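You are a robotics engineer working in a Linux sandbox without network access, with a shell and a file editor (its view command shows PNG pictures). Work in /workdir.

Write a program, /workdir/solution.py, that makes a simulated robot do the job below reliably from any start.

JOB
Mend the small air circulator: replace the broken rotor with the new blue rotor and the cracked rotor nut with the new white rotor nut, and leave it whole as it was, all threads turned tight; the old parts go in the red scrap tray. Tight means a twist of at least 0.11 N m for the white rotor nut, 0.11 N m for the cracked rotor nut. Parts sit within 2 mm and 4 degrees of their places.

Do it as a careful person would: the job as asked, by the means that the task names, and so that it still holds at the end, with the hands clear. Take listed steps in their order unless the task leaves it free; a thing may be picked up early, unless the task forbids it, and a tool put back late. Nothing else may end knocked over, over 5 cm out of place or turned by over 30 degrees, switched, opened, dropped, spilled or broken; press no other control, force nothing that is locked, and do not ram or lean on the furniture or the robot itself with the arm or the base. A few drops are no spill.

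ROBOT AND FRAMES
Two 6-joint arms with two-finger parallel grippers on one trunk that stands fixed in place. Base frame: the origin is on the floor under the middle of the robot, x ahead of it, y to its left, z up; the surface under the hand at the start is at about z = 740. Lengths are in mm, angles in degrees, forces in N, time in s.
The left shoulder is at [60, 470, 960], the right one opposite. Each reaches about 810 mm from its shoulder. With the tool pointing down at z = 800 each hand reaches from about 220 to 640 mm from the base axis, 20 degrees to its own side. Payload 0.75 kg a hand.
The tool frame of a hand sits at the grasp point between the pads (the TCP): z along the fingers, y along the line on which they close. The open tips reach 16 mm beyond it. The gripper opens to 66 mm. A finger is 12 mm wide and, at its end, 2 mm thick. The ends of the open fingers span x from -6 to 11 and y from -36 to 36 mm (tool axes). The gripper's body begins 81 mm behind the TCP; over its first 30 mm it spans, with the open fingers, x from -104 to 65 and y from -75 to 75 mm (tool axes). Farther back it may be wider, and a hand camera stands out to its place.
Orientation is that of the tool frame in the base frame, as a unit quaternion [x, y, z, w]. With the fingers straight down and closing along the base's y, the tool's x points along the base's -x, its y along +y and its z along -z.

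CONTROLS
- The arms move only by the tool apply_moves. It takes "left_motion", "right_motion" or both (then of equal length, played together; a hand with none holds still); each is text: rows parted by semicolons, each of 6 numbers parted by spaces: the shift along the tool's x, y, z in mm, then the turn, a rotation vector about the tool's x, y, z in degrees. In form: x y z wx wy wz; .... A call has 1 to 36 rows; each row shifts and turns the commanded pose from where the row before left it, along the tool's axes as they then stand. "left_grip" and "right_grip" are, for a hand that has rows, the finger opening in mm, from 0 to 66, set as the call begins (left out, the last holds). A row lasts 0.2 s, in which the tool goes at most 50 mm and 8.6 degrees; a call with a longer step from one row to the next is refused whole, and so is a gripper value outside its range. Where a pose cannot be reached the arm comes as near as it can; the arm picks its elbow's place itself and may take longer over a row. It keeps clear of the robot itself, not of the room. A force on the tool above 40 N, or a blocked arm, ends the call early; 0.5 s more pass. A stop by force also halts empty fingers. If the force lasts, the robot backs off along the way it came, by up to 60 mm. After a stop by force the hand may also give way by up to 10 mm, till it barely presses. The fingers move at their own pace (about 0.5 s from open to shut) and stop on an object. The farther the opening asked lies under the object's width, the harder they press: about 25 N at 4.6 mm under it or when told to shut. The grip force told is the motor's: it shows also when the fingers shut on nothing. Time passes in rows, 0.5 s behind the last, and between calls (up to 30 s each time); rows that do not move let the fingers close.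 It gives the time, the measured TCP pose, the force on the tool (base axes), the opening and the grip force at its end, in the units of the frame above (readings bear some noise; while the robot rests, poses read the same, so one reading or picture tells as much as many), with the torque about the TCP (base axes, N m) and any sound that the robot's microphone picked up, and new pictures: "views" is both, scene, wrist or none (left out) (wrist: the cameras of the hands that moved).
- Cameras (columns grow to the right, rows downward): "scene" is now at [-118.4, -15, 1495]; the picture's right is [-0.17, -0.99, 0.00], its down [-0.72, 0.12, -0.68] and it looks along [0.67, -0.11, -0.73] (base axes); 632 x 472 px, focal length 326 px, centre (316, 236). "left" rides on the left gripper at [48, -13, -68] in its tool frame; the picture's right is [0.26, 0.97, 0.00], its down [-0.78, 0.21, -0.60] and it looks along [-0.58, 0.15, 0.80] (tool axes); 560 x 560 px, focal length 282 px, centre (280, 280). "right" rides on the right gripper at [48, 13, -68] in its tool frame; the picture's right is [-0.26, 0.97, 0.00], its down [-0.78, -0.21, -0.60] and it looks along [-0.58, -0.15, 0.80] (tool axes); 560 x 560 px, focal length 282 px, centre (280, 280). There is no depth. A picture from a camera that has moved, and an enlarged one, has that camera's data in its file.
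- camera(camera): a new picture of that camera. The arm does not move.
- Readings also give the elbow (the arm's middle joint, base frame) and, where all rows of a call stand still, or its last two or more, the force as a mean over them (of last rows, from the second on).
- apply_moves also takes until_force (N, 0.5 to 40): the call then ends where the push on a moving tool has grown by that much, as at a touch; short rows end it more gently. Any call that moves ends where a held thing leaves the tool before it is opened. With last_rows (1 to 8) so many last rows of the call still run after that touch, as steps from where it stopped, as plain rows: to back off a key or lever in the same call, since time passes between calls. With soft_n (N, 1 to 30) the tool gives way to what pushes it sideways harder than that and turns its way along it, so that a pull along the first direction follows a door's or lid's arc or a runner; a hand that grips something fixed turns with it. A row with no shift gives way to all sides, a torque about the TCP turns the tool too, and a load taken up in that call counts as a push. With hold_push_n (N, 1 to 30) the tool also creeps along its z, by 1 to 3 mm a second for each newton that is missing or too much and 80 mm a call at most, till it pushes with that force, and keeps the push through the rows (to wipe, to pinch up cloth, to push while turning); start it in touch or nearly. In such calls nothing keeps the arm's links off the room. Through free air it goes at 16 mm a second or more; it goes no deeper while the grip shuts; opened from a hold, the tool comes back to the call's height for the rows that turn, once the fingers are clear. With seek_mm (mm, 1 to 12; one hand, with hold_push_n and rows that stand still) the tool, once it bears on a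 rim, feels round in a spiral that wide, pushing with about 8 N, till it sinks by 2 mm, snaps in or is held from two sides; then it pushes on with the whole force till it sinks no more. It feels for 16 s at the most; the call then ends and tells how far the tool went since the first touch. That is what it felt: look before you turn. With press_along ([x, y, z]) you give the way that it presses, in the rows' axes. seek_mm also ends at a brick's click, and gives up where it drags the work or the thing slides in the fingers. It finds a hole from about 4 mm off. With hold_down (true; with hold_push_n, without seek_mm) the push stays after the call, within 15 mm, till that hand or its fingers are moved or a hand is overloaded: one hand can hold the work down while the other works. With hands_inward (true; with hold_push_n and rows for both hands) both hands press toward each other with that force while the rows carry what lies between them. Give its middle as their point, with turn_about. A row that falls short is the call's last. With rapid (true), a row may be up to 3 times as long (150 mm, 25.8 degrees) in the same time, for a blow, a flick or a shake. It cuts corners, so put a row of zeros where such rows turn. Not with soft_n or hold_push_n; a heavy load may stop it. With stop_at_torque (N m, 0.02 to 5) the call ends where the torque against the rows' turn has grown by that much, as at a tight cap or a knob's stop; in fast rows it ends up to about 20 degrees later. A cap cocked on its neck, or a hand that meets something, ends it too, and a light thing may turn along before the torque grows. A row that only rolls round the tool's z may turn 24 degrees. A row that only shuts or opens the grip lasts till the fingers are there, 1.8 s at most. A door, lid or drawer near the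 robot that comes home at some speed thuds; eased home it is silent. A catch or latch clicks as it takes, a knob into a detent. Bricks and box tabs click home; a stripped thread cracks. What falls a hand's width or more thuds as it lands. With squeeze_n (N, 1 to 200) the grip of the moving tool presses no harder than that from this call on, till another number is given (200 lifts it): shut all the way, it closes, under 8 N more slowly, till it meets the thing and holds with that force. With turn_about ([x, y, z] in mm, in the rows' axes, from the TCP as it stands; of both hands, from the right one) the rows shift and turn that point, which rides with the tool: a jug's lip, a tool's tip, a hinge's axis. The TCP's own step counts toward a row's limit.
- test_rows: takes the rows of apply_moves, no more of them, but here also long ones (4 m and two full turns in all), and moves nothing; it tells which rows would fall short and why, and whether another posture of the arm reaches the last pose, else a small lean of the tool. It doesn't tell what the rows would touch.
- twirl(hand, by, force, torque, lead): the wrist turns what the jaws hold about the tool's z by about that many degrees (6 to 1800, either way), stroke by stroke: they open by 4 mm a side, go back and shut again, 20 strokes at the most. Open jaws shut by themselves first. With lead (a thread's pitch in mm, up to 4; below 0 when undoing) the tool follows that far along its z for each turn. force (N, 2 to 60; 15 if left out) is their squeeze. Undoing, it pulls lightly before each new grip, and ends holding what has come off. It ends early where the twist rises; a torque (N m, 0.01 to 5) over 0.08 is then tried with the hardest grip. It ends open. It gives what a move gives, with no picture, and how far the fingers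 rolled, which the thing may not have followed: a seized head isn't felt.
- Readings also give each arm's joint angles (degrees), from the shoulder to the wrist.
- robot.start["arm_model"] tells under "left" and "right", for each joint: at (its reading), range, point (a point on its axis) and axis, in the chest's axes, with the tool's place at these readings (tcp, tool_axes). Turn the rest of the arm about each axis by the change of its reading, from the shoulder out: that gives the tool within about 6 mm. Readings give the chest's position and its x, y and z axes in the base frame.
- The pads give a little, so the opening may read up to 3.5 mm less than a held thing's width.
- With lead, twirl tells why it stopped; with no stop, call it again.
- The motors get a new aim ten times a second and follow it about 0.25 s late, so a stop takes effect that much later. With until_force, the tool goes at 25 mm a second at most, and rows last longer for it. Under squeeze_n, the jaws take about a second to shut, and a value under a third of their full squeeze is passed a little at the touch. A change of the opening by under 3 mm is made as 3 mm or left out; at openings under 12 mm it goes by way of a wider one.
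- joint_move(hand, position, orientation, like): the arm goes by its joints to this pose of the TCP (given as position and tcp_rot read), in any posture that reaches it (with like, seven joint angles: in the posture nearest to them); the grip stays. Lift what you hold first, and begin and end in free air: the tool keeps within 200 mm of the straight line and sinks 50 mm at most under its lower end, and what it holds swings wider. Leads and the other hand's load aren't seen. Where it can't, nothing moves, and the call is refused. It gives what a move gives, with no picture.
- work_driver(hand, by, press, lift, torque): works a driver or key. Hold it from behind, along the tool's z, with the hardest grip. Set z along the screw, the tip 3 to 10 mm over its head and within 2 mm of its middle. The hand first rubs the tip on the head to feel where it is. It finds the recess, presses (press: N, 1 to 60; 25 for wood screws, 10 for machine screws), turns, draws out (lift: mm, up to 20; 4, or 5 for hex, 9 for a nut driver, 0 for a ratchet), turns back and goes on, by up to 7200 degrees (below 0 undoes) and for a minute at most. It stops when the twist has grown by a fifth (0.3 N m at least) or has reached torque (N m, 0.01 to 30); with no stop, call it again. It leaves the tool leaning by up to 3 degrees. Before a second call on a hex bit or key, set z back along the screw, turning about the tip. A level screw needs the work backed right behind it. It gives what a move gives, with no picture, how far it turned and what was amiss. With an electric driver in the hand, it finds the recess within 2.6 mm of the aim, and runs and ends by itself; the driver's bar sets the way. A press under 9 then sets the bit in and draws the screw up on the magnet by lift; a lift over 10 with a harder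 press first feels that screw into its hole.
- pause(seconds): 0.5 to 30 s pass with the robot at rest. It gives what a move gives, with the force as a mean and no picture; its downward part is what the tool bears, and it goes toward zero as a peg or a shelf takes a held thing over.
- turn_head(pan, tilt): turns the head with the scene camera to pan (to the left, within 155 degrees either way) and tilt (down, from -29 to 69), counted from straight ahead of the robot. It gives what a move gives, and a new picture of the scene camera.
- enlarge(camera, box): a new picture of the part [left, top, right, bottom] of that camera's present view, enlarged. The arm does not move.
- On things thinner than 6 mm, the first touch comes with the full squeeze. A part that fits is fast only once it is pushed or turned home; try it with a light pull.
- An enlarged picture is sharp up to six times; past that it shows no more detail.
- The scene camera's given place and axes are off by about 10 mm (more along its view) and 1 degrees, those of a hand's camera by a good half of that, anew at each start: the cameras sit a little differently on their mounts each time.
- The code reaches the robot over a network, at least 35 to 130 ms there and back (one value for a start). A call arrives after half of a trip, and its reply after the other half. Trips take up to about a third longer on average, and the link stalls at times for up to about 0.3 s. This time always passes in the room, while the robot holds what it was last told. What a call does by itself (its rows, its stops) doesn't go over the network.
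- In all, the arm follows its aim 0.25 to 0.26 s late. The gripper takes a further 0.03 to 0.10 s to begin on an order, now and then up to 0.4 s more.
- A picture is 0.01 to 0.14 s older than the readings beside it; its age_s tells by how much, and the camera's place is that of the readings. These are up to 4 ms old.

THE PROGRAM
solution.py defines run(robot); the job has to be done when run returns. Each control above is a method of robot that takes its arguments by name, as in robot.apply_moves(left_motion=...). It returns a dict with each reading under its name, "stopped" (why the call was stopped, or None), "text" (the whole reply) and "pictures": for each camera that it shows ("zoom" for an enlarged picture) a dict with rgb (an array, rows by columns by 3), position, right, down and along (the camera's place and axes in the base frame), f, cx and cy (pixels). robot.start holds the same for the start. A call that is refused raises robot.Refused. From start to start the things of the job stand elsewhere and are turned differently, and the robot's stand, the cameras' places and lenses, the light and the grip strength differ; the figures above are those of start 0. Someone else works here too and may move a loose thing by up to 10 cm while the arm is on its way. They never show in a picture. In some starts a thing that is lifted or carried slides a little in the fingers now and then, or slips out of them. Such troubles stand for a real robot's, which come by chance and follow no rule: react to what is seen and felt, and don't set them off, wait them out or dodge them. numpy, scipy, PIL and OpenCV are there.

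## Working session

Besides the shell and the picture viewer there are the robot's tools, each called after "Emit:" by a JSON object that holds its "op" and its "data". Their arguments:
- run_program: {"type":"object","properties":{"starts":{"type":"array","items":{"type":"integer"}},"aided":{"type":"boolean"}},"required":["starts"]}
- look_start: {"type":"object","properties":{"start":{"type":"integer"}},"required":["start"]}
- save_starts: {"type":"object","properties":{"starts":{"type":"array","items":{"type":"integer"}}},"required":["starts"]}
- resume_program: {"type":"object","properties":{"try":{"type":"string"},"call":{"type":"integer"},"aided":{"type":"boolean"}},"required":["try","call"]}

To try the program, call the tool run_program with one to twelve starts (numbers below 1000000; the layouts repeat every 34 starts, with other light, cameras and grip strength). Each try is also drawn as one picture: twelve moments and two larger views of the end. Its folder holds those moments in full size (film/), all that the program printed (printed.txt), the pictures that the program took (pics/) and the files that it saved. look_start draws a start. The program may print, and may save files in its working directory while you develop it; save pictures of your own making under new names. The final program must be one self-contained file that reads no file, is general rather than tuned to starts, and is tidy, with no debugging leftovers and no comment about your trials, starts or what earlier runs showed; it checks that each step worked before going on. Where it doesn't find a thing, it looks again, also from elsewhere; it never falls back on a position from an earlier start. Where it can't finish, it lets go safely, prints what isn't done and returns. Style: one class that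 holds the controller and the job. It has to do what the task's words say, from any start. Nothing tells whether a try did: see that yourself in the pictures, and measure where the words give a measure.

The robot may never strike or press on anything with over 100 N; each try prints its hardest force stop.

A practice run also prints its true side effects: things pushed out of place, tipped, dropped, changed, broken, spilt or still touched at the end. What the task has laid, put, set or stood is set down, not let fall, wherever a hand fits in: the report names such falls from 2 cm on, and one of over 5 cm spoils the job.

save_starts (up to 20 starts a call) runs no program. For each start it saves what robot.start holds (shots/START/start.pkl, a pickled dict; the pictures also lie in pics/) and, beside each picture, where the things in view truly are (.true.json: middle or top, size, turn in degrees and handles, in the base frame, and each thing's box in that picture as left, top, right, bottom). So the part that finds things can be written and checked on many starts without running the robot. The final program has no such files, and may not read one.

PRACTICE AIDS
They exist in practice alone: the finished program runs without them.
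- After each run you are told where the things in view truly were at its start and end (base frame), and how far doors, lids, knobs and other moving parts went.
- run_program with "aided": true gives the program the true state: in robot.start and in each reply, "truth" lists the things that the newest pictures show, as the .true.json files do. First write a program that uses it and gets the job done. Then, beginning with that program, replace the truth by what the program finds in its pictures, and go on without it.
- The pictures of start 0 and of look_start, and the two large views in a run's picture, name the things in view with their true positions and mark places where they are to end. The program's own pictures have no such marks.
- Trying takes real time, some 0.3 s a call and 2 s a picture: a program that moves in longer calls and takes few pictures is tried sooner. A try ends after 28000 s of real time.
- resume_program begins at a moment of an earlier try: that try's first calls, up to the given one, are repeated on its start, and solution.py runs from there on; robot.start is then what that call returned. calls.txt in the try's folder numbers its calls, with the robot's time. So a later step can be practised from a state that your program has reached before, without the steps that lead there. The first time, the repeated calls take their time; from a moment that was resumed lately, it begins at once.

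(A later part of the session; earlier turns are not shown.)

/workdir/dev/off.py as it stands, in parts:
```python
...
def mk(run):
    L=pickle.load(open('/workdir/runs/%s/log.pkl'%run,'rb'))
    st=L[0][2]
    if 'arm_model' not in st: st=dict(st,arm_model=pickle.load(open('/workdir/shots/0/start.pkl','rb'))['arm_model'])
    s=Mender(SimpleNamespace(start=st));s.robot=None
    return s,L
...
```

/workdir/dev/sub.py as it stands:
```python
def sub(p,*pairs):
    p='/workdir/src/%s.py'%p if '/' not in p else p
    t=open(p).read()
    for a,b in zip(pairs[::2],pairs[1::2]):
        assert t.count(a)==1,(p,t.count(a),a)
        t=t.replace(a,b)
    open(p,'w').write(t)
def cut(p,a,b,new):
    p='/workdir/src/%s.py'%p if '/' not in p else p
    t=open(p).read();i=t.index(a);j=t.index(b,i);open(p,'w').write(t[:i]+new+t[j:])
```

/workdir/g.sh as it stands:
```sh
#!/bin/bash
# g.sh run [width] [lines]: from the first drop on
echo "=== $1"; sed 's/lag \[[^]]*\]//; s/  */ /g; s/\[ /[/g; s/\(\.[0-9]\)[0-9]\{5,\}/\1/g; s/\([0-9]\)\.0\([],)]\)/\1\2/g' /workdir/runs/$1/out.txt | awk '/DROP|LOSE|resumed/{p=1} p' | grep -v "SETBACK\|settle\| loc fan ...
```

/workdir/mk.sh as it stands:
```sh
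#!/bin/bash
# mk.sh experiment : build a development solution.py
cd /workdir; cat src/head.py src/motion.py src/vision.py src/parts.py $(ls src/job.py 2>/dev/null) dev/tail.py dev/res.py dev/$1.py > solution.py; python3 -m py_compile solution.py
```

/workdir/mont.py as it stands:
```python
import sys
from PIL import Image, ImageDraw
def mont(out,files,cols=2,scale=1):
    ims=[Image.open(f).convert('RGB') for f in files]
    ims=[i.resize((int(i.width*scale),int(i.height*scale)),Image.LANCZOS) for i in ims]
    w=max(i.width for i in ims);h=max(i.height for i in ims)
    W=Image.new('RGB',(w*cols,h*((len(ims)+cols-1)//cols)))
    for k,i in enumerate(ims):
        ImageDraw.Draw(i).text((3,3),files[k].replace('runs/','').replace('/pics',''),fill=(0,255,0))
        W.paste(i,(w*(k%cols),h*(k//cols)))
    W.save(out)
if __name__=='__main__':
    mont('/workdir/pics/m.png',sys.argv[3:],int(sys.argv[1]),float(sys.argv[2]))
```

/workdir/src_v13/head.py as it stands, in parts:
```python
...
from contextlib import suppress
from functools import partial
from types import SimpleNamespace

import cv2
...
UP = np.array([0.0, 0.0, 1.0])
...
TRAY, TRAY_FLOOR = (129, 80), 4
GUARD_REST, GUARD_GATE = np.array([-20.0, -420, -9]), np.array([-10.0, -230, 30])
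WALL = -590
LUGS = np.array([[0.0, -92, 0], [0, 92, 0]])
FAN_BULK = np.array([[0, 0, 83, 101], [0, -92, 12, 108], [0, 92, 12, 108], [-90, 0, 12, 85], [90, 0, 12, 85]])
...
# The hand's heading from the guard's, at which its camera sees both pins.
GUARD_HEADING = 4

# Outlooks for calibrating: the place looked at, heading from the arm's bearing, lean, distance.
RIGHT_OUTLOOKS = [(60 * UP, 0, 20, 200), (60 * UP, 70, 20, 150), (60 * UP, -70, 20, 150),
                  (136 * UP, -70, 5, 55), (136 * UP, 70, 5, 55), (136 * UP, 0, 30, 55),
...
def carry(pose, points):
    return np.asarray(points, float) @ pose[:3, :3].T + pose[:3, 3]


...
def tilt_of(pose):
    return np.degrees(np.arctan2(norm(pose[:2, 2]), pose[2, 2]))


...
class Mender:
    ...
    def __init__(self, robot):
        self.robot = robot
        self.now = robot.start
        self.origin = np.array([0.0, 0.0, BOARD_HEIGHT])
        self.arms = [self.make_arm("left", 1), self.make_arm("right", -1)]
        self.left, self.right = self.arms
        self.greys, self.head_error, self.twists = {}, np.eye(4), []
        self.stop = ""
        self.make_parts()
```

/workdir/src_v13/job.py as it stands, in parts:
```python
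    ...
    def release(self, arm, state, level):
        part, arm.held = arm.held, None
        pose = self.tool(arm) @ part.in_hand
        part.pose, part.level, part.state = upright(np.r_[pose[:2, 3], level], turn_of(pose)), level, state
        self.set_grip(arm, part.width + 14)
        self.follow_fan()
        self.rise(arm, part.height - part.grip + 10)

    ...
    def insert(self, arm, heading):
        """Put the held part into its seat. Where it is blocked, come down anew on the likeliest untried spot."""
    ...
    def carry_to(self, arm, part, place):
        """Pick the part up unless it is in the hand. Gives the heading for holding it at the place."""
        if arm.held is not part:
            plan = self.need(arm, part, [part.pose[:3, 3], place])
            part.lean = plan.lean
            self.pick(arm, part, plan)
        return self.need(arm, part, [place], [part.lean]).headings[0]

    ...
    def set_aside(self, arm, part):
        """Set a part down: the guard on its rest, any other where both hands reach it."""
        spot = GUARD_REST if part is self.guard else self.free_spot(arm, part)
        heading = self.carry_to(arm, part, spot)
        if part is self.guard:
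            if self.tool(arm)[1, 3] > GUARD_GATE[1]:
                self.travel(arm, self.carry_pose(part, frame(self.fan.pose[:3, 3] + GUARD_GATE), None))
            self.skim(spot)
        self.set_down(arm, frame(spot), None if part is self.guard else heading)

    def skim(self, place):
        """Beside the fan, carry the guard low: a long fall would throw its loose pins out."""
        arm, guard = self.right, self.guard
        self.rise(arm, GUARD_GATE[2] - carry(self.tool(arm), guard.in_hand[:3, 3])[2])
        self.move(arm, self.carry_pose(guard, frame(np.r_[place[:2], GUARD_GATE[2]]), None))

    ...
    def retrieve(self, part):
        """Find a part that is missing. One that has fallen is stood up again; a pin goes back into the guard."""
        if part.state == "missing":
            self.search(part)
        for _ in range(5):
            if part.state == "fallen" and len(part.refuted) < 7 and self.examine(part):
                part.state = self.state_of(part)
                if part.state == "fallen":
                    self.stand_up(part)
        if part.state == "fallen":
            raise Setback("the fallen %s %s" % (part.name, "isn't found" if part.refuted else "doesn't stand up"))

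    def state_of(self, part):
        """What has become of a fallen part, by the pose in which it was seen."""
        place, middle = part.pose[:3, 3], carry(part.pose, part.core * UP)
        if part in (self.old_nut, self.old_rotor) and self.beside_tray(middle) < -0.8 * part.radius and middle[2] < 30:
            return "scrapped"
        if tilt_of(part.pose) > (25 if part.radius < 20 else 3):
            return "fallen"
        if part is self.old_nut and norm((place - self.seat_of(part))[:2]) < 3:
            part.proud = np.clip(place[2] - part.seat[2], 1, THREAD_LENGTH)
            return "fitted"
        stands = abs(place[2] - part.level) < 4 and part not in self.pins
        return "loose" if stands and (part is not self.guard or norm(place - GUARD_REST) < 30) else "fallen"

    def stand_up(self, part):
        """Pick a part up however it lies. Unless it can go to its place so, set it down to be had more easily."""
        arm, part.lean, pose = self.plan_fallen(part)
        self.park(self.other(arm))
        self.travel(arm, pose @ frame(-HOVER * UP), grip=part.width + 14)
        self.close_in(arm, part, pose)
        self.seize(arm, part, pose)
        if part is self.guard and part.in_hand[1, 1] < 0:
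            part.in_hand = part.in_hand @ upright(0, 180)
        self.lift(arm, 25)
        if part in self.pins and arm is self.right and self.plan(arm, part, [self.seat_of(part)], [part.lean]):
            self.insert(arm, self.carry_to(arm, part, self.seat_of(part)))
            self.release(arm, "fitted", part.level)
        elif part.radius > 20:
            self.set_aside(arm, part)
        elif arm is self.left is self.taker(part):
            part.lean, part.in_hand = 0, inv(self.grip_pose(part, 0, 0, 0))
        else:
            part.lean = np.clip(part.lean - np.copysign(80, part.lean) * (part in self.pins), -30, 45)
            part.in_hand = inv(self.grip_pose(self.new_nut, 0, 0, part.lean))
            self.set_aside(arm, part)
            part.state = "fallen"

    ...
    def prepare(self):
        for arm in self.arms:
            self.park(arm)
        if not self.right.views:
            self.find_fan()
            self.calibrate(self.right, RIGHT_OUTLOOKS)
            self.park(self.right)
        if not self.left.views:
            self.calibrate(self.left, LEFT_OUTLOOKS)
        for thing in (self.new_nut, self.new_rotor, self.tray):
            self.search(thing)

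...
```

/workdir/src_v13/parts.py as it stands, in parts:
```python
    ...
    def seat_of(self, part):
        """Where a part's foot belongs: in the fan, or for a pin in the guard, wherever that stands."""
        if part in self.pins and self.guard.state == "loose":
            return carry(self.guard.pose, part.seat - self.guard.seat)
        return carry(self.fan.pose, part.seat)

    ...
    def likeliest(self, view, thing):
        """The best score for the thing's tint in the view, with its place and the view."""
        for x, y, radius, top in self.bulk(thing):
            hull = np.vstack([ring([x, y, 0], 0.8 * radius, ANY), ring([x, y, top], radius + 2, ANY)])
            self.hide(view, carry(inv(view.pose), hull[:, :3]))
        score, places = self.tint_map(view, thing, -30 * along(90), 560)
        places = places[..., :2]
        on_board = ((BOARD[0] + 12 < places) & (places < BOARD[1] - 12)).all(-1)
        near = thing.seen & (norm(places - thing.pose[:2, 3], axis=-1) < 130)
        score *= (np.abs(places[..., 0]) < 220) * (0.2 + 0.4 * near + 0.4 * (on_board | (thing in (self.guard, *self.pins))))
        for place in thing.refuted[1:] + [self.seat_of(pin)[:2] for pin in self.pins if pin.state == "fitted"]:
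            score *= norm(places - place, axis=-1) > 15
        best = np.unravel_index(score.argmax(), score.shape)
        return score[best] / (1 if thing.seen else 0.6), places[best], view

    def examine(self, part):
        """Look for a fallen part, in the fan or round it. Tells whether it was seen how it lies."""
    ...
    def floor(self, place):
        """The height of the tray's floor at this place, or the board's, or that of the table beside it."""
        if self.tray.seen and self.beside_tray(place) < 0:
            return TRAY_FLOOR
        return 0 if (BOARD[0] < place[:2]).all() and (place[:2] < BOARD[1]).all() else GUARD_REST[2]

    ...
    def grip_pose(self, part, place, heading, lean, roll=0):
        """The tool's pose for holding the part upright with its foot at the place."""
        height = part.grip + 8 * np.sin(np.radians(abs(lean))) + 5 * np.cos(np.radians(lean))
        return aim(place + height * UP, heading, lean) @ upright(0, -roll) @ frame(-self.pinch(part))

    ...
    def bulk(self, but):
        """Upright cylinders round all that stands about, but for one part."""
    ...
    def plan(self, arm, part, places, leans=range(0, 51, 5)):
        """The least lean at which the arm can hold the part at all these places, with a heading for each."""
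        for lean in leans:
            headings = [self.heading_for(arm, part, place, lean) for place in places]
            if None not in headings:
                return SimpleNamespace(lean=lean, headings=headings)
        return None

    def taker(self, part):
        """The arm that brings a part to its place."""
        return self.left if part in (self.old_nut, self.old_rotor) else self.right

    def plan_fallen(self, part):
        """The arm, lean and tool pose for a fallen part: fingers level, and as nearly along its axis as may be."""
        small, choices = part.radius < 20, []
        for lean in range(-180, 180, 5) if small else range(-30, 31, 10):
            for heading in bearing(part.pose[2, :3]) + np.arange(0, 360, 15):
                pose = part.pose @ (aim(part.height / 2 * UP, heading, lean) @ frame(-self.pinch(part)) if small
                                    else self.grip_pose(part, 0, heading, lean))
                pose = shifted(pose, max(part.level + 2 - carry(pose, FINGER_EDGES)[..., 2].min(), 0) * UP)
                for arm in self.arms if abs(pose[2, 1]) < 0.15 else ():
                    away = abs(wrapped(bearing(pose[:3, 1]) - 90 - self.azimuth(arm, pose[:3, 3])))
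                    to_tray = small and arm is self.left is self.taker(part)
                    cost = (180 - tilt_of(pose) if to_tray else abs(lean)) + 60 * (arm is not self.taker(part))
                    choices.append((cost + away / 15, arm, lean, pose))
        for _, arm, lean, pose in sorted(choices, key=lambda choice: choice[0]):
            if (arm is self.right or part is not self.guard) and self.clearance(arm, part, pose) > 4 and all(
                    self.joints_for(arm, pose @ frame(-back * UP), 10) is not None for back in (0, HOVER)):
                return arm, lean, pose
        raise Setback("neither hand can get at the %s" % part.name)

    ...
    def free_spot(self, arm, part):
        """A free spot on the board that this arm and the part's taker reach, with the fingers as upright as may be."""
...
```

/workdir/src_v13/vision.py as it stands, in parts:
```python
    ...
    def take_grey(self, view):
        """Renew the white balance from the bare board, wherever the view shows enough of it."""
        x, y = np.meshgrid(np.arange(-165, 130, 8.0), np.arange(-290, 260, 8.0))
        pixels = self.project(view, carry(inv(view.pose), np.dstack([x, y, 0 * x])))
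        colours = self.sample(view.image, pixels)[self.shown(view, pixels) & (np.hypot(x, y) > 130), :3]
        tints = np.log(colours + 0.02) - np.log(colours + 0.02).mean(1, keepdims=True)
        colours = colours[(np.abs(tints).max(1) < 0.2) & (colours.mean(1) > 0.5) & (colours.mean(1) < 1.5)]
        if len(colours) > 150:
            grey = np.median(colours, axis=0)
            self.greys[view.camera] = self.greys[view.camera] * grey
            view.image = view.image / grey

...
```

```bash
cd /workdir && cat dev/tail.py; cat dev/res.py; cat dev/y2.py; cat dev/d2.py; ls dev
```

```text
import pickle, sys, time, traceback, os
np.set_printoptions(precision=1,suppress=True,linewidth=200)
class Logged:
    def __init__(self, robot):
        self._r=robot; self.start=robot.start; self.Refused=robot.Refused
        self.log=[('start',{},self._strip(robot.start),None)]; self.tag=None; self.base=0
    def _strip(self,r):
        d=dict(r)
        if d.get('pictures'): d['pictures']={c:{k:v for k,v in p.items() if k!='rgb'} for c,p in d['pictures'].items()}
        return d
    def n(self): return self.base+len(self.log)-1
    def __getattr__(self,n):
        f=getattr(self._r,n)
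        def g(**k):
            r=f(**k); self.log.append((n,k,self._strip(r),self.tag))
            if r.get('stopped'): print('  STOP',self.n(),n,r['stopped'][:110])
            snd=[l for l in r.get('text','').split('\n') if 'sound' in l.lower() or 'heard' in l.lower()]
            if snd: print('  SOUND',self.n(),r.get('heard'))
            return r
        return g
    def save(self): pickle.dump(self.log,open('log.pkl','wb'))
def things(s): return [s.fan,s.tray,*s.parts]
def dump(s,name='state'):
    T=things(s)
    d=dict(head=s.head_error,origin=s.origin,greys=s.greys,true0=s.true0,n=s.robot.n(),arms=[{k:v for k,v in vars(a).items() if k!='held'}|{'held':[i for i,t in enumerate(T) if t is a.held]} for a in s.arms],
           things=[{k:v for k,v in vars(t).items() if k in('pose','state','level','proud','refuted','in_hand','lean','latched','seen','shaken','width')} for t in T])
    pickle.dump(d,open(name+'.pkl','wb'));print('== dump',name,'call',s.robot.n(),'t',s.now['t'])
def load(s,f):
    d=pickle.load(open('/workdir/runs/'+f+'.pkl','rb'));T=things(s);s.origin,s.greys,s.true0=d['origin'],d['greys'],d['true0']
    s.head_error=d.get('head',np.eye(4))
    if s.robot: s.robot.base=d['n']
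    for t,x in zip(T,d['things']): vars(t).update(x)
    for a,x in zip(s.arms,d['arms']): vars(a).update(x);a.wound=x.get('wound',0);a.friction=x.get('friction',FRICTION.copy());a.held=T[x['held'][0]] if x['held'] else None
TN={'guard':'front guard',"fan's rim":'small fan body','fan':'small fan body','scrap tray':'red scrap tray'}
def truth(s,name,near=None):
    L=[(np.r_[t['centre'][:2],t['foot_top_z'][0]]-s.true0,t['yaw'],t['tilt']) for t in s.robot.log[-1][2].get('truth',[]) if t['name']==TN.get(name,name) and 'centre' in t]
    if near is not None: L=sorted(L,key=lambda x:norm(x[0]-near))[:1]
    return ' '.join('%s y%d t%d'%(p.round().astype(int).tolist(),y+90,t) for p,y,t in L)
def tr(s,*names):
    s.call('camera',camera='scene');return ' | '.join(n+' '+truth(s,n) for n in names)
def ps(P): return '%s y%.1f t%.1f'%(P[:3,3],turn_of(P),np.degrees(np.arccos(min(1,P[2,2]))))
def st(s,a,p=np.zeros(3)):
    return '%d pt %s lag %s F %s Mz %.2f gap %.1f'%(s.robot.n(),carry(s.tool(a),p),a.command-s.aim_for(a,a.q),np.array(s.now[a.name+'_wrist_force']),s.now[a.name+'_ft_torque'][2],a.gap)
def overlay(s,V,part,P):
    ims=[]
    for v in V:
        im=np.clip(v.image*s.greys[v.camera],0,255)[...,::-1].astype(np.uint8).copy();R=inv(v.pose)@P
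        for u in s.project(v,carry(R,part.outline(inv(R)[:3,3])[:,:3])):
            if abs(u).max()<2000: cv2.circle(im,(int(u[0]),int(u[1])),1,(0,255,0) if s.shown(v,u) else (0,0,255),-1)
        ims.append(cv2.resize(im,(560,560),interpolation=cv2.INTER_AREA))
    return np.hstack(ims)
def spy(s,verbose=True):
    last={};M=Mender
    def match(view,relative,shape,*a,**k):
        r=M.match(s,view,relative,shape,*a,**k);last.update(r=r,view=view,shape=shape,rs=last.get('rs',[])[-3:]+[r]);return r
    def show():
        r=last['r'];return 'h%d s%.2f o%.0f'%(r.hits,r.share,r.odds)
    def save(tag):
        v,r=last['view'],last['r'];im=np.clip(v.image*s.greys[v.camera],0,255)[...,::-1].astype(np.uint8).copy()
        for u in s.project(v,carry(r.pose,last['shape'](inv(r.pose)[:3,3])[:,:3])):
            if abs(u).max()<2000: cv2.circle(im,(int(u[0]),int(u[1])),1,(0,255,0) if s.shown(v,u) else (0,0,255),-1)
        cv2.imwrite('o_%03d_%s.jpg'%(s.robot.n(),tag.replace(' ','_')),im)
        raw=np.clip(v.image*s.greys[v.camera],0,255)[...,::-1].round().astype(np.uint8)
        pickle.dump(dict(view={k:x for k,x in vars(v).items() if k not in('image','hidden')},png=cv2.imencode('.png',raw)[1],hid=cv2.imencode('.png',v.hidden)[1],grey=s.greys[v.camera],tag=tag,pose=r.pose,before=last.get('before')),open('o_%03d.pkl'%s.robot.n(),'wb'))
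    def locate(view,thing,span):
        last['before']=dict(pose=thing.pose,level=thing.level,span=span,states=[p.state for p in s.parts])
        ok=M.locate(s,view,thing,span)
        save(thing.name)
        print('  ',s.robot.n(),'loc' if ok else 'NOLOC',thing.name,show(),ps(view.pose@last['r'].pose),'T',truth(s,thing.name,(s.fan if thing is s.rim else thing).pose[:3,3]));return ok
    def measure_hold(arm):
        p=arm.held;b=p.in_hand;last['before']=dict(in_hand=b,lens=s.lens(arm,arm.fit),states=[p.state for p in s.parts]);ok=M.measure_hold(s,arm);save('held '+p.name)
        print('  ',s.robot.n(),'hold' if ok else 'NOHOLD',p.name,show(),'d',step_of(p.in_hand@inv(b))[3:],p.in_hand[:3,3]-b[:3,3],ps(s.tool(arm)@p.in_hand),'T',truth(s,p.name,(s.tool(arm)@p.in_hand)[:3,3]));return ok
    def sight_scene(arm,view,share):
        last['before']=None;ok=M.sight_scene(s,arm,view,share);save('cal');print('%s%d/%.2f'%('' if ok else 'NO',last['r'].hits,last['r'].share),end=' ');return ok
    def search(t):
        M.search(s,t);print('   search',t.name,ps(t.pose),'T',truth(s,t.name))
    def plan(arm,part,places,leans=range(0,51,5)):
        return M.plan(s,arm,part,places,leans)
    def approach(arm,part,heading,lean,roll=0):
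        print('  ',s.robot.n(),'approach',arm.name,part.name,'hd %.0f lean %d roll %d'%(heading,lean,roll));return M.approach(s,arm,part,heading,lean,roll)
    def shut_on(arm,part):
        try: M.shut_on(s,arm,part)
        finally:
            if part.state!='fitted' or 'nut' not in part.name or VERBOSE: print('   shut',st(s,arm,s.pinch(part)))
    def creep(arm,point,goal,push=0,sticky=1):
        r=M.creep(s,arm,point,goal,push,sticky)
        if sys._getframe(1).f_code.co_name=='lower': lows.append('%.1f/%.1f'%(carry(s.tool(arm),point)[2],s.now[arm.name+'_wrist_force'][2]))
        elif sys._getframe(1).f_code.co_name!='settle': print('  ',s.robot.n(),'creep',goal,push,'err',carry(s.tool(arm),point)-goal,'Fz',s.now[arm.name+'_wrist_force'][2])
        else: errs.append(carry(s.tool(arm),point)-goal)
        return r
    errs=[];lows=[]
    def lower(arm,point,level,force):
        lows.clear();a=carry(s.tool(arm),point);r=M.lower(s,arm,point,level,force)
        print('  ',s.robot.n(),'lower',a,'to %.1f/%d:'%(level[2],force),*lows,carry(s.tool(arm),point)[:2]);return r
    def settle(arm,point,goal,slack,*a):
        errs.clear();e0=carry(s.tool(arm),point)-goal;r=M.settle(s,arm,point,goal,slack,*a)
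        if slack<.6: print('   settle',e0,len(errs),*errs[-2:],'fr',(arm.friction*100).astype(int))
        return r
    def twist(nut,end,push=0,pace=21):
        start=-s.right.q[5];r=M.twist(s,nut,end,push,pace)
        if s.right.gap<30 and abs(end-start)<12 and s.now['right_ft_torque'][2]<np.median(s.twists+[.08])+.1: print('%.2f'%s.now['right_ft_torque'][2],end=' ')
        elif s.right.gap<30 or nut is s.guard and not s.right.held: print('   tw',s.robot.n(),'%.0f'%(end-start),'p%.1f'%nut.proud,carry(s.tool(s.right),s.pinch(nut))-nut.pose[:3,3],'Mz',s.now['right_ft_torque'][2],'j6 %.2f'%((s.right.command-s.right.q)[5]),tr(s,nut.name,'fan') if VERBOSE and 'white' in nut.name else '')
        return r
    def let_go(part):
        M.let_go(s,part)
        if part in s.pins: print('   letgo',st(s,s.right,s.pinch(part)),tr(s,'fan','guard','guard pin'))
    def tint_map(view,t,centre,span):
        r=M.tint_map(s,view,t,centre,span)
        if sys._getframe(1).f_code.co_name=='check_tray': print('   tint',t.name,'%.2f'%r[0].max(),r[1].reshape(-1,3)[r[0].argmax()],'T',truth(s,t.name))
        return r
    def land(arm,heading,offset=0):
        lows.clear();last.pop('hang',None);P=[];az=s.azimuth(arm,s.fan.pose[:3,3]);part=arm.held
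        try:
            for p in M.land(s,arm,heading,offset):
                P.append(np.r_[spin(-az*UP)@p,1.6*turn_of(inv(s.fan.pose)@s.tool(arm)@part.in_hand)*(heading is None)]);yield p
        finally:
            if P:
                P=np.array(P);k=np.abs(P[:,2]-.3).argmin()
                print('  ',s.robot.n(),'land',part.name,offset if np.any(offset) else '','n%d z0 %.0f at'%(len(P),P[0,2]),P[k],'end',P[-1],'F%.0f'%s.now[arm.name+'_wrist_force'][2],*lows[-2:])
    def pin_patches():
        r=M.pin_patches(s);T=s.robot.log[-1][2].get('truth',[])
        P=sorted([t for t in T if t['name']=='guard pin' and 'centre' in t],key=lambda t:t['centre'][1])
        h=last.setdefault('hang',r)
        if h is not r: lows.append('<%s A%s z%s T%s>'%((100*(np.abs(r-h)>.25).sum((1,2))/((r+h>0).sum((1,2))+1)).astype(int),(h>0).sum((1,2))//4,s.pin_depths(),[(int(t['centre'][2]-749-112),t['tilt']) for t in P]))
        return r
    def lose(arm):
        print('   LOSE',arm.held.name,ps(s.tool(arm)@arm.held.in_hand));M.lose(s,arm)
    def look_round(place,part):
        V=M.look_round(s,place,part);T=[t for t in s.robot.log[-1][2].get('truth',[]) if t['name']==TN.get(part.name,part.name)]
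        last['V']=V;last['fits']=[]
        pickle.dump(dict(views=[dict(view={k:x for k,x in vars(v).items() if k not in('image','hidden')},png=cv2.imencode('.png',np.clip(v.image*s.greys[v.camera],0,255)[...,::-1].round().astype(np.uint8))[1],hid=cv2.imencode('.png',v.hidden)[1],grey=s.greys[v.camera]) for v in V],
            place=place,part=s.parts.index(part),truth=T,true0=s.true0,fan=s.fan.pose,states=[p.state for p in s.parts]),open('x_%03d.pkl'%s.robot.n(),'wb'))
        return V
    def match_views(views,part,pose):
        r=M.match_views(s,views,part,pose);last['fits'].append(r);return r
    def examine(part):
        last['fits']=[]
        try: return M.examine(s,part)
        finally:
            if last['fits']:
                sh,P=max(last['fits'],key=lambda f:f[0]);cv2.imwrite('x_%03d.jpg'%s.robot.n(),overlay(s,last['V'],part,P))
                print('  ',s.robot.n(),'examine',part.name,'s%.2f'%sh,'mid',carry(P,part.height/2*UP),'t%.0f'%tilt_of(P),'T',[((t['centre']-s.true0).round().tolist(),t['tilt']) for t in s.robot.log[-1][2].get('truth',[]) if t['name']==TN.get(part.name,part.name)])
    def plan_fallen(part):
        a,l,P=M.plan_fallen(s,part);print('   planfallen',a.name,'rel',l,'tool tilt %.0f'%(180-tilt_of(P)),'q',s.joints_for(a,P).round(),'room %.0f'%s.clearance(a,part,P));return a,l,P
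    for f in (look_round,match_views,examine,plan_fallen,land,pin_patches,tint_map,let_go,lose,match,locate,measure_hold,sight_scene,search,approach,shut_on,creep,twist,settle,lower): setattr(s,f.__name__,f)
VERBOSE=False
def go(s,first=0,last=99,park=1):
    for k,(name,step) in list(enumerate(s.steps()))[first:last]:
        print('##',k,name);s.stepno=k
        def noisy():
            try: step()
            except Setback as e:
                print('  SETBACK',s.robot.n(),[(p.name,p.state,ps(p.pose),truth(s,p.name)) for p in s.parts if 0 and p.state=='missing' or p.name in str(e) and 'slipped' in str(e)]);raise
        if not s.attempt(name,noisy): print('GAVE UP');return 1
        dump(s,'s%02d'%(k+1))
    for a in s.arms*park: s.park(a)
def run(robot):
    r=Logged(robot); out=sys.stdout; sys.stdout=open('out.txt','w',buffering=1); t0=time.time()
    try:
        s=Mender(r);spy(s);s.true0=np.array([[*t['centre'][:2],749] for t in s.now.get('truth',[]) if t['name']=='small fan body']+[[0,0,749]])[0]
        main(s)
    except Exception: traceback.print_exc(file=sys.stdout)
    finally: print('real time',round(time.time()-t0),'cpu',round(time.process_time()));r.save(); sys.stdout.close(); sys.stdout=out
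import glob
def resume(s):
    """find the dump that matches this moment"""
    if s.now['t']<1: return 0
    L=[]
    for f in sorted(glob.glob('/workdir/runs/*/s[01]*.pkl'))[::-1]:
        d=pickle.load(open(f,'rb'));L.append((abs(d['arms'][1]['q']-s.right.q).max()+abs(d['arms'][0]['q']-s.left.q).max(),len(L),f))
    e,_,f=min(L);print('resumed',f[14:],e)
    if e>2: raise Exception('no dump')
    load(s,f[14:-4]);s.mid='_r' in f[-12:];return int(f[-6:-4])
def main(s):
    go(s,resume(s),LAST)
LAST=99;VERBOSE=False
def dropper(s,plan):
    """plan: {(part name, nth carry): path length} -- open the fingers there"""
    st=dict(held=None,path=0,count={})
    def play(arm,commands,grip=None,**o):
        p=arm.held
        if p is not st['held'] and (p or not s.other(arm).held):
            st.update(held=p,path=0)
            if p: st['count'][p.name]=st['count'].get(p.name,0)+1
        key=p and (p.name,s.stepno)
        if key in plan and grip is None:
            P=np.array([s.forward(arm,q)[:3,3] for q in [arm.command,*commands]]);d=st['path']+np.cumsum(norm(np.diff(P,axis=0),axis=1));st['path']=d[-1]
            if d[-1]>plan[key] and len(commands)>3:
                k=int((d<=plan.pop(key)).sum())+1;Mender.play(s,arm,commands[:k],**o)
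                print('  DROP',s.robot.n(),p.name,ps(s.tool(arm)@p.in_hand))
                Mender.play(s,arm,commands[k:k+1] or commands[-1:],grip=p.width+6);Mender.play(s,arm,[arm.command],grip=0)
        return Mender.play(s,arm,commands,grip,**o)
    s.play=play
    def recover():
        st['r']=st.get('r',0)+1;dump(s,'s0_r%d_%02d'%(st['r'],s.stepno));Mender.recover(s)
    s.recover=recover
def main(s):
    k=resume(s);rng=np.random.default_rng(int(abs(sum(s.now['left_position']))*10)+SEED)
    plan={} if k and not REDROP else {key:rng.uniform(*r) for key,r in DROPS.items()}
    print('drops',plan);dropper(s,plan);s.stepno=k
    if getattr(s,'mid',0): Mender.recover(s)
    for j in (0,1,6,7):
        if j>=k and go(s,j,j+1,0): break
SEED=1;REDROP=False;VERBOSE=False
DROPS={('guard',1):(30,400),('guard',6):(200,600)}
a1.py
a2.py
a3.py
a4.py
a5.py
a6.py
a7.py
ba.pkl
ba.py
ba2.pkl
ba2.py
base.py
core0.py
d1.py
d2.py
drift.py
e1.py
e2.py
e3.py
e4.py
e5.py
e6.py
fan0.pkl
fan0.py
fing.pkl
fing.py
fing2.pkl
g1.py
geo.py
he.pkl
jl.py
kin.py
lag.py
lags.npy
lagstat.py
lay.py
locstat.py
logger.py
off.py
p1.py
p2.py
p3.py
p4.py
p5.py
p6.py
p7.py
pinrel.py
pinset.pkl
rep.py
res.py
s1.py
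s1A.py
s1B.py
slidestat.py
stops.py
sub.py
t.py
t_cal.py
t_cal2.py
t_cal3.py
t_cal4.py
t_el.py
t_f.py
t_head.py
t_hide.py
t_hub.py
t_jit.py
t_lag.py
t_lag2.py
t_land.py
t_land2.py
t_mid.py
t_p4.py
t_pin.py
t_pin2.py
t_pin3.py
t_plan.py
t_pp.py
t_search.py
t_survey.py
t_tint.py
t_wall.py
t_x.py
tail.py
tau.py
tl.py
vis0.py
w1.py
w2.py
w3.py
w4.py
w5.py
wr.npy
wr.py
x1.py
x2.py
x3.py
x4.py
x5.py
x6.py
x7.py
x8.py
y1.py
y2.py
y3.py
z1.py
```

```bash
cd /workdir && ls runs/091_start310/pics | grep zoom.png | tail -30 | tr '\n' ' '; grep -n 'enlarge' runs/091_start310/calls.txt | grep scene | head -30 | cut -c1-120; python3 mont.py 2 0.8 runs/091_start310/pics/007_zoom.png runs/091_start310/pics/076_zoom.png runs/091_start310/pics/010_right.png runs/091_start311/pics/007_zoom.png; cat dev/t_tint.py
```

```text
534_zoom.png 540_zoom.png 543_zoom.png 546_zoom.png 551_zoom.png 556_zoom.png 559_zoom.png 562_zoom.png 600_zoom.png 603_zoom.png 606_zoom.png 609_zoom.png 644_zoom.png 648_zoom.png 651_zoom.png 655_zoom.png 658_zoom.png 698_zoom.png 701_zoom.png 704_zoom.png 709_zoom.png 744_zoom.png 747_zoom.png 750_zoom.png 754_zoom.png 757_zoom.png 763_zoom.png 770_zoom.png 776_zoom.png 782_zoom.png exec(open('/workdir/dev/off.py').read())
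for run in sorted(glob.glob('/workdir/runs/%s_*'%sys.argv[1])):
    run=run.split('/')[-1];s,L=mk(run);seen=set()
    for f in sorted(glob.glob('/workdir/runs/%s/x_*.pkl'%run)):
        d,V=xviews(f);part=s.parts[d['part']]
        for t in d['truth']:
            p=t['centre']-d['true0']+(part is s.guard)*20*UP
            if norm(p-d['place'])>60 or tuple((p/5).round()) in seen: continue
            seen.add(tuple((p/5).round()));o=[]
            for v in V:
                u=s.project(v,carry(inv(v.pose),[p]));c=np.log(s.sample(cv2.blur(v.image,(5,5)),u[None])[0,0,:3]+.08);o.append((np.r_[c[0]-c[1],c[2]-c[1],.6*c[1]]*100).round().astype(int))
            print(run,f[-7:-4],part.name,p.round(),*o)
```

View /workdir/pics/m.png

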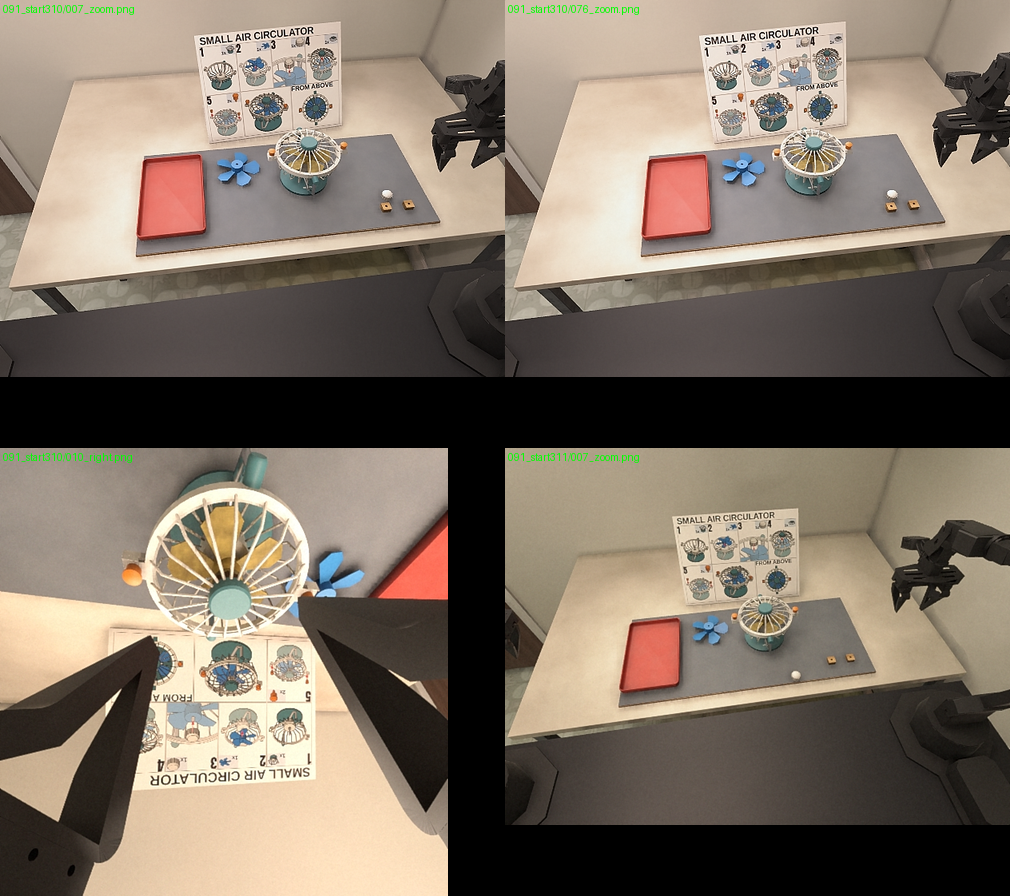

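```bash
cd /workdir && cat > dev/t_grey.py <<'E'
import glob,sys,numpy as np,cv2
from PIL import Image
for d in sorted(glob.glob('runs/091_*')):
    o=[]
    for pat in ('007_zoom.png','0??_right.png','0??_left.png'):
        f=[f for f in sorted(glob.glob(d+'/pics/'+pat)) if '000_' not in f][0]
        im=cv2.GaussianBlur(np.array(Image.open(f).convert('RGB')).astype(np.float32),(0,0),.7)
        p=im[::4,::4].reshape(-1,3);l=p.mean(1);p=p[(l>60)&(l<215)];t=np.ptp(p,axis=1)/p.mean(1)
        o.append(np.median(p[t<=np.percentile(t,30)],axis=0).round())
    print(d,*o)
im=np.array(Image.open('runs/091_start310/pics/007_zoom.png').convert('RGB'));print(im[270,350],im.shape)
E
python3 dev/t_grey.py
```

```text
runs/091_start300 [92. 82. 77.] [124. 119. 114.] [122. 112. 105.]
runs/091_start301 [98. 91. 89.] [138. 130. 126.] [129. 123. 120.]
runs/091_start302 [118. 113. 100.] [107. 102.  96.] [107. 105.  99.]
runs/091_start303 [105.  93.  87.] [137. 126. 118.] [126. 118. 113.]
runs/091_start304 [90. 83. 81.] [111. 109. 108.] [116. 105. 100.]
runs/091_start305 [91. 83. 77.] [115. 112. 108.] [115. 113. 109.]
runs/091_start306 [96. 84. 79.] [143. 130. 123.] [116. 107. 105.]
runs/091_start307 [104.  97.  94.] [114. 113. 110.] [120. 106.  98.]
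runs/091_start308 [94. 82. 73.] [119. 110. 100.] [119. 106.  94.]
runs/091_start309 [92. 88. 86.] [160. 154. 149.] [132. 130. 132.]
runs/091_start310 [88. 80. 78.] [165. 153. 141.] [129. 120. 113.]
runs/091_start311 [96. 87. 79.] [121. 116. 109.] [141. 131. 118.]
[138 132 132] (472, 632, 3)
```

```bash
cd /workdir && cat dev/slidestat.py | head -30; grep -l 'LOSE' runs/0[5-8]*/out.txt | while read f; do if ! grep -q DROP $f; then echo $f; grep -B3 -m1 LOSE $f | cut -c1-190; fi; done | head -70
```

```text
import glob,re,numpy as np,collections
D=collections.defaultdict(list)
for f in sorted(glob.glob('/workdir/runs/0[5-9]*/out.txt')):
    for l in open(f):
        m=re.search(r'(\d+) hold (.*?) h\d+.* d \[(.*?)\] \[(.*?)\]',l)
        if m:
            r,t=[np.array(m[k].split(),float) for k in(3,4)];D[m[2]].append(t[2])
            if abs(t[2])>2 or np.abs(t).max()>4 or np.abs(r[:2]).max()>6: print(f[14:-8],m[1],m[2],r,t)
for k,v in D.items(): print(k,len(v),np.percentile(v,[0,5,50,95,100]))
runs/051_start3/out.txt
   86 loc guard h39 s1.00 o1 [ 0.   0.  93.4] y-0.3 t0.0 T [0, 0, 94] y0 t0
   shut 92 pt [  0.1   1.1 131.8] lag [-0.   0.   0.2 -0.1 -0.3 -0.1] F [-0.5 -0.6  0. ] Mz 0.04 gap 40.7
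  STOP 93 apply_moves stopped in row 4 (right hand): the held thing left the tool; the commanded pose is now the measured one
   LOSE guard [ -0.    2.7 113.5] y-0.2 t0.1
runs/055_start9/out.txt
   343 loc blue rotor h126 s1.00 o1 [ 50.3 177.6  -0.1] y-21.4 t0.1 T [50, 174, 0] y0 t0
   shut 350 pt [ 51.8 180.5  22.7] lag [ 0.1 -0.  -0.1 -0.2  0.2  0. ] F [5.5 6.2 1.4] Mz -0.06 gap 30.3
  STOP 352 apply_moves stopped in row 7 (right hand): the held thing left the tool; the commanded pose is now the measured one
   LOSE blue rotor [ 50.5 178.4 118.4] y-21.5 t2.8
runs/067_start17/out.txt
   110 loc guard h144 s0.89 o3 [ -19.87 -420.31   -7.7 ] y0.7 t0.0 T [-19, -420, -9] y0 t0
   shut 114 pt [ -17.82 -421.4    30.83] lag [-0.    0.02  0.21  0.06  0.    0.08] F [-1.1  0.4  0.3] Mz -0.05 gap 40.6
  STOP 115 apply_moves stopped in row 5 (right hand): the held thing left the tool; the commanded pose is now the measured one
   LOSE guard [ -19.24 -421.88    6.49] y0.8 t0.2
runs/073_start26/out.txt
TRIAL 545[(-6, 0), (-6, 0)] e[8.1 7.2]
  STOP 548 apply_moves stopped in row 18 (right hand): the held thing left the tool; the commanded pose is now the measured one
  SOUND 548 thud, thud
   LOSE guard [ -19.8 -409.4  133.9] y0.3 t0.1
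runs/074_start26/out.txt
   601 loc guard h137 s0.85 o1 [ -19.  -420.3   -9.3] y0.1 t0.2 T [-19, -419, -9] y0 t0
   shut 604 pt [ -19.8 -420.9   30.6] lag [ 0.  -0.1  0.  -0.1 -0.   0.4] F [-0.2  0.4  0.6] Mz 0.02 gap 40.3
  STOP 606 apply_moves stopped in row 5 (right hand): the held thing left the tool; the commanded pose is now the measured one
   LOSE guard [ -19.4 -420.4   73.7] y0.5 t0.2
runs/077_start41/out.txt
   120 creep [ 0.3 -0.3 98.9] -2 err [ 1.1  0.3 -0.3] Fz -2.6
  STOP 123 apply_moves stopped in row 8 (right hand): the held thing left the tool; the commanded pose is now the measured one
  SOUND 123 thud
   LOSE guard [  -8.1 -142.9  133.3] y1.1 t1.9
runs/084_start204/out.txt
   shut 533 pt [ -19.6 -418.6   28.2] lag [-0.  -0.   0.   0.2  0.  -0.1] F [ 2.6 -1.   1.3] Mz 0.04 gap 40.3
  STOP 536 apply_moves stopped in row 9 (right hand): the held thing left the tool; the commanded pose is now the measured one
  SOUND 536 thud
   LOSE guard [ -18.  -257.2  137.6] y0.0 t1.1
runs/084_start210/out.txt
   shut 117 pt [  2.2   1.5 131.6] lag [ 0.1 -0.  -0.1  0.2 -0.  -0.1] F [ 0.  -0.7 -0.4] Mz 0.05 gap 40.6
   118 creep [ 0.1  1.4 98.8] 0 err [-0.2 -0.  -2. ] Fz -1.5
  STOP 120 apply_moves stopped in row 6 (right hand): the held thing left the tool; the commanded pose is now the measured one
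   LOSE guard [ -1.    1.1 137.3] y-0.0 t0.3
runs/085_start204/out.txt
   shut 535 pt [ -21.8 -418.4   27.6] lag [ 0.   0.1  0.1  0.1 -0.1  0. ] F [ 0.1 -0.5  2.4] Mz 0.03 gap 40.3
  STOP 538 apply_moves stopped in row 9 (right hand): the held thing left the tool; the commanded pose is now the measured one
  SOUND 538 thud, thud
   LOSE guard [ -18.3 -255.6  138. ] y0.3 t1.4
runs/088_start3/out.txt
   120 creep [-0.2  0.8 98.6] -2 err [-0.2  0.5 -2.2] Fz -2.9
   121 creep [-0.2  0.8 98.6] -4 err [-0.3  0.3 -1.4] Fz -3.5
  STOP 123 apply_moves stopped in row 5 (right hand): the held thing left the tool; the commanded pose is now the measured one
   LOSE guard [  0.    1.3 142. ] y-0.1 t0.0
```

```bash
cd /workdir && cat > /tmp/e.py <<'E'
exec(open('/workdir/dev/sub.py').read())
sub('vision','(colours.mean(1) > 0.5) & (colours.mean(1) < 1.5)]','(colours.mean(1) > 0.45)]')
sub('head','from functools import partial\n','from functools import partial\nfrom itertools import cycle\n',
'''GUARD_REST, GUARD_GATE = np.array([-20.0, -420, -9]), np.array([-10.0, -230, 30])
WALL = -590
''','''TABLE_LEVEL, WALL = -9, -590
GUARD_RESTS = np.array([[x, -420.0, TABLE_LEVEL] for x in (-20, -100, 90)])
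GUARD_GATE = np.array([-10.0, -230, 30])
''','''        self.stop = ""
''','''        self.stop, self.rests = "", cycle(GUARD_RESTS)
''','''GUARD_HEADING = 4
''','''GUARD_HEADING = 4
# The hand's greatest lean from a pin's axis at which the pin goes into its lug.
PIN_LEAN = 40
''')
sub('parts','else GUARD_REST[2]','else TABLE_LEVEL',
'''                    to_tray = small and arm is self.left is self.taker(part)
                    cost = (180 - tilt_of(pose) if to_tray else abs(lean)) + 60 * (arm is not self.taker(part))
                    choices.append((cost + away / 15, arm, lean, pose))
''','''                    cost = 180 - tilt_of(pose) if small and arm is self.left is self.taker(part) else abs(lean)
                    if part in self.pins and (cost > PIN_LEAN or arm is self.left):
                        cost = 50 + abs(lean + 80)
                    choices.append((cost + 60 * (arm is not self.taker(part)) + away / 15, arm, lean, pose))
''',
'''        """The arm, lean and tool pose for a fallen part: fingers level, and as nearly along its axis as may be."""
''','''        """The arm, lean and tool pose for a fallen part: fingers level, and as nearly along its axis as may be.

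        A pin that can't be had so is taken crosswise, to be laid down with its head toward the arm.
        """
''',
'''        for x, y, radius, top in self.bulk(thing):
''','''        for x, y, radius, top in self.bulk(self.guard if thing in self.pins else thing):
''')
sub('job','''        """Set a part down: the guard on its rest, any other where both hands reach it."""
        spot = GUARD_REST if part is self.guard else self.free_spot(arm, part)
''','''        """Set a part down: the guard on the next of its rests, any other where the hands reach it. A pin is laid flat."""
        if part in self.pins:
            self.hold_anyhow(part, part.lean - np.copysign(80, part.lean))
        spot = next(self.rests) if part is self.guard else self.free_spot(arm, part)
''',
'''    def skim(self, place):''','''    def hold_anyhow(self, part, lean):
        """Have a small part set down with the hand near this lean, whichever way up that leaves it."""
        part.lean = np.clip(lean, -30, 45)
        part.in_hand = inv(self.grip_pose(self.new_nut, 0, 0, part.lean))

    def skim(self, place):''',
'''            if part.state == "fallen" and len(part.refuted) < 7 and self.examine(part):
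                part.state = self.state_of(part)
                if part.state == "fallen":
                    self.stand_up(part)
''','''            if part.state != "fallen" or len(part.refuted) > 6:
                break
            seen = self.examine(part)
            if part in self.pins and self.under_guard(part, seen):
                self.set_aside(self.right, self.guard)
            elif seen:
                part.state = self.state_of(part)
                if part.state == "fallen":
                    self.stand_up(part)
''',
'''    def state_of(self, part):''','''    def under_guard(self, pin, seen):
        """Whether the resting guard covers a fallen pin, or may be what hides it."""
        middle = carry(inv(self.guard.pose) @ pin.pose, pin.core * UP * seen)
        return norm(middle[:2]) < 92 and middle[2] < 14 or len(pin.refuted) in (3, 5)

    def state_of(self, part):''',
'''(part is not self.guard or norm(place - GUARD_REST) < 30) else "fallen"''','''(part is not self.guard or at_rest) else "fallen"''',
'''        stands = abs(place[2] - part.level) < 4 and part not in self.pins
''','''        stands = abs(place[2] - part.level) < 4 and part not in self.pins
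        at_rest = norm(place - GUARD_RESTS, axis=1).min() < 30
''',
'''        if part in self.pins and arm is self.right and self.plan(arm, part, [self.seat_of(part)], [part.lean]):
            self.insert(arm, self.carry_to(arm, part, self.seat_of(part)))
            self.release(arm, "fitted", part.level)
        elif part.radius > 20:
            self.set_aside(arm, part)
        elif arm is self.left is self.taker(part):
            part.lean, part.in_hand = 0, inv(self.grip_pose(part, 0, 0, 0))
        else:
            part.lean = np.clip(part.lean - np.copysign(80, part.lean) * (part in self.pins), -30, 45)
            part.in_hand = inv(self.grip_pose(self.new_nut, 0, 0, part.lean))
''','''        goes_in = part in self.pins and arm is self.right and abs(part.lean) <= PIN_LEAN
        if goes_in and self.plan(arm, part, [self.seat_of(part)], [part.lean]):
            self.insert(arm, self.carry_to(arm, part, self.seat_of(part)))
            self.release(arm, "fitted", part.level)
        elif part.radius > 20 or part in self.pins:
            self.set_aside(arm, part)
        elif arm is self.left is self.taker(part):
            self.hold_anyhow(part, 0)
        else:
            self.hold_anyhow(part, part.lean)
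''',
'''        for arm in self.arms:
            with suppress(Setback):
                if arm.held:
                    self.set_aside(arm, arm.held)
            with suppress(Setback):
''','''        for arm in self.arms:
            for _ in range(3):
                with suppress(Setback):
                    if arm.held:
                        self.set_aside(arm, arm.held)
            with suppress(Setback):
''')
E
python3 /tmp/e.py; python3 - <<'E'
exec(open('/workdir/dev/off.py').read())
s,L=mk('090_start0');print(s.right.limits.T)
E
cat h.sh; ls runs | grep 090; for r in 0 1 4 5 20 22 30; do grep '== dump' runs/090_start$r/out.txt | head -4 | tr '\n' ' '; echo; done
```

```text
[[-175. -104.    2. -175. -105. -175.]
 [ 175.   70.  178.  175.  126.  175.]]
#!/bin/bash
# h.sh run [width] [lines]: drops and what came of them
./g.sh $1 ${2:-130} 9999 | grep "===\|DROP\| land guard pin\|HOLD guard pin\|examine\|planfallen\|^While\|GAVE\|Error" | grep -v "slipped out" | sed 's/^While[^:]*:/ !/; s/ rotor nut/ nut/; s/guard pin/pin/; s/ q \[.*\]//; s/\(DROP.*\]\) y.*/\1/' | uniq -c | sed 's/^ *1 //; s/^ *//' | head -${3:-30}
090_start0
090_start1
090_start2
090_start20
090_start22
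090_start3
090_start30
090_start4
090_start5
090_start7
== dump s01 call 61 t 125.2 == dump s0_r1_01 call 119 t 206.1 == dump s0_r2_01 call 331 t 675.7 == dump s0_r3_01 call 511 t 1056.5 
== dump s01 call 61 t 118.1 == dump s0_r1_01 call 132 t 214.6 == dump s02 call 173 t 298.3 == dump s0_r2_06 call 196 t 341.4 
== dump s01 call 61 t 124.0 == dump s0_r1_01 call 123 t 211.0 == dump s0_r2_01 call 316 t 699.9 == dump s0_r3_01 call 326 t 736.6 
== dump s01 call 61 t 123.7 == dump s0_r1_01 call 138 t 230.0 == dump s0_r2_01 call 455 t 817.2 == dump s0_r3_01 call 465 t 854.2 
== dump s01 call 61 t 120.8 == dump s0_r1_01 call 133 t 220.2 == dump s0_r2_01 call 410 t 656.1 == dump s0_r3_01 call 418 t 680.9 
== dump s01 call 61 t 121.0 == dump s0_r1_01 call 132 t 215.4 == dump s0_r2_01 call 242 t 469.1 == dump s0_r3_01 call 417 t 842.9 
== dump s01 call 61 t 119.6 == dump s0_r1_01 call 127 t 208.8 == dump s0_r2_01 call 184 t 330.2 == dump s0_r3_01 call 399 t 766.0 
```

```bash
cd /workdir && ./mk.sh d2
```

```text
(no output)
```

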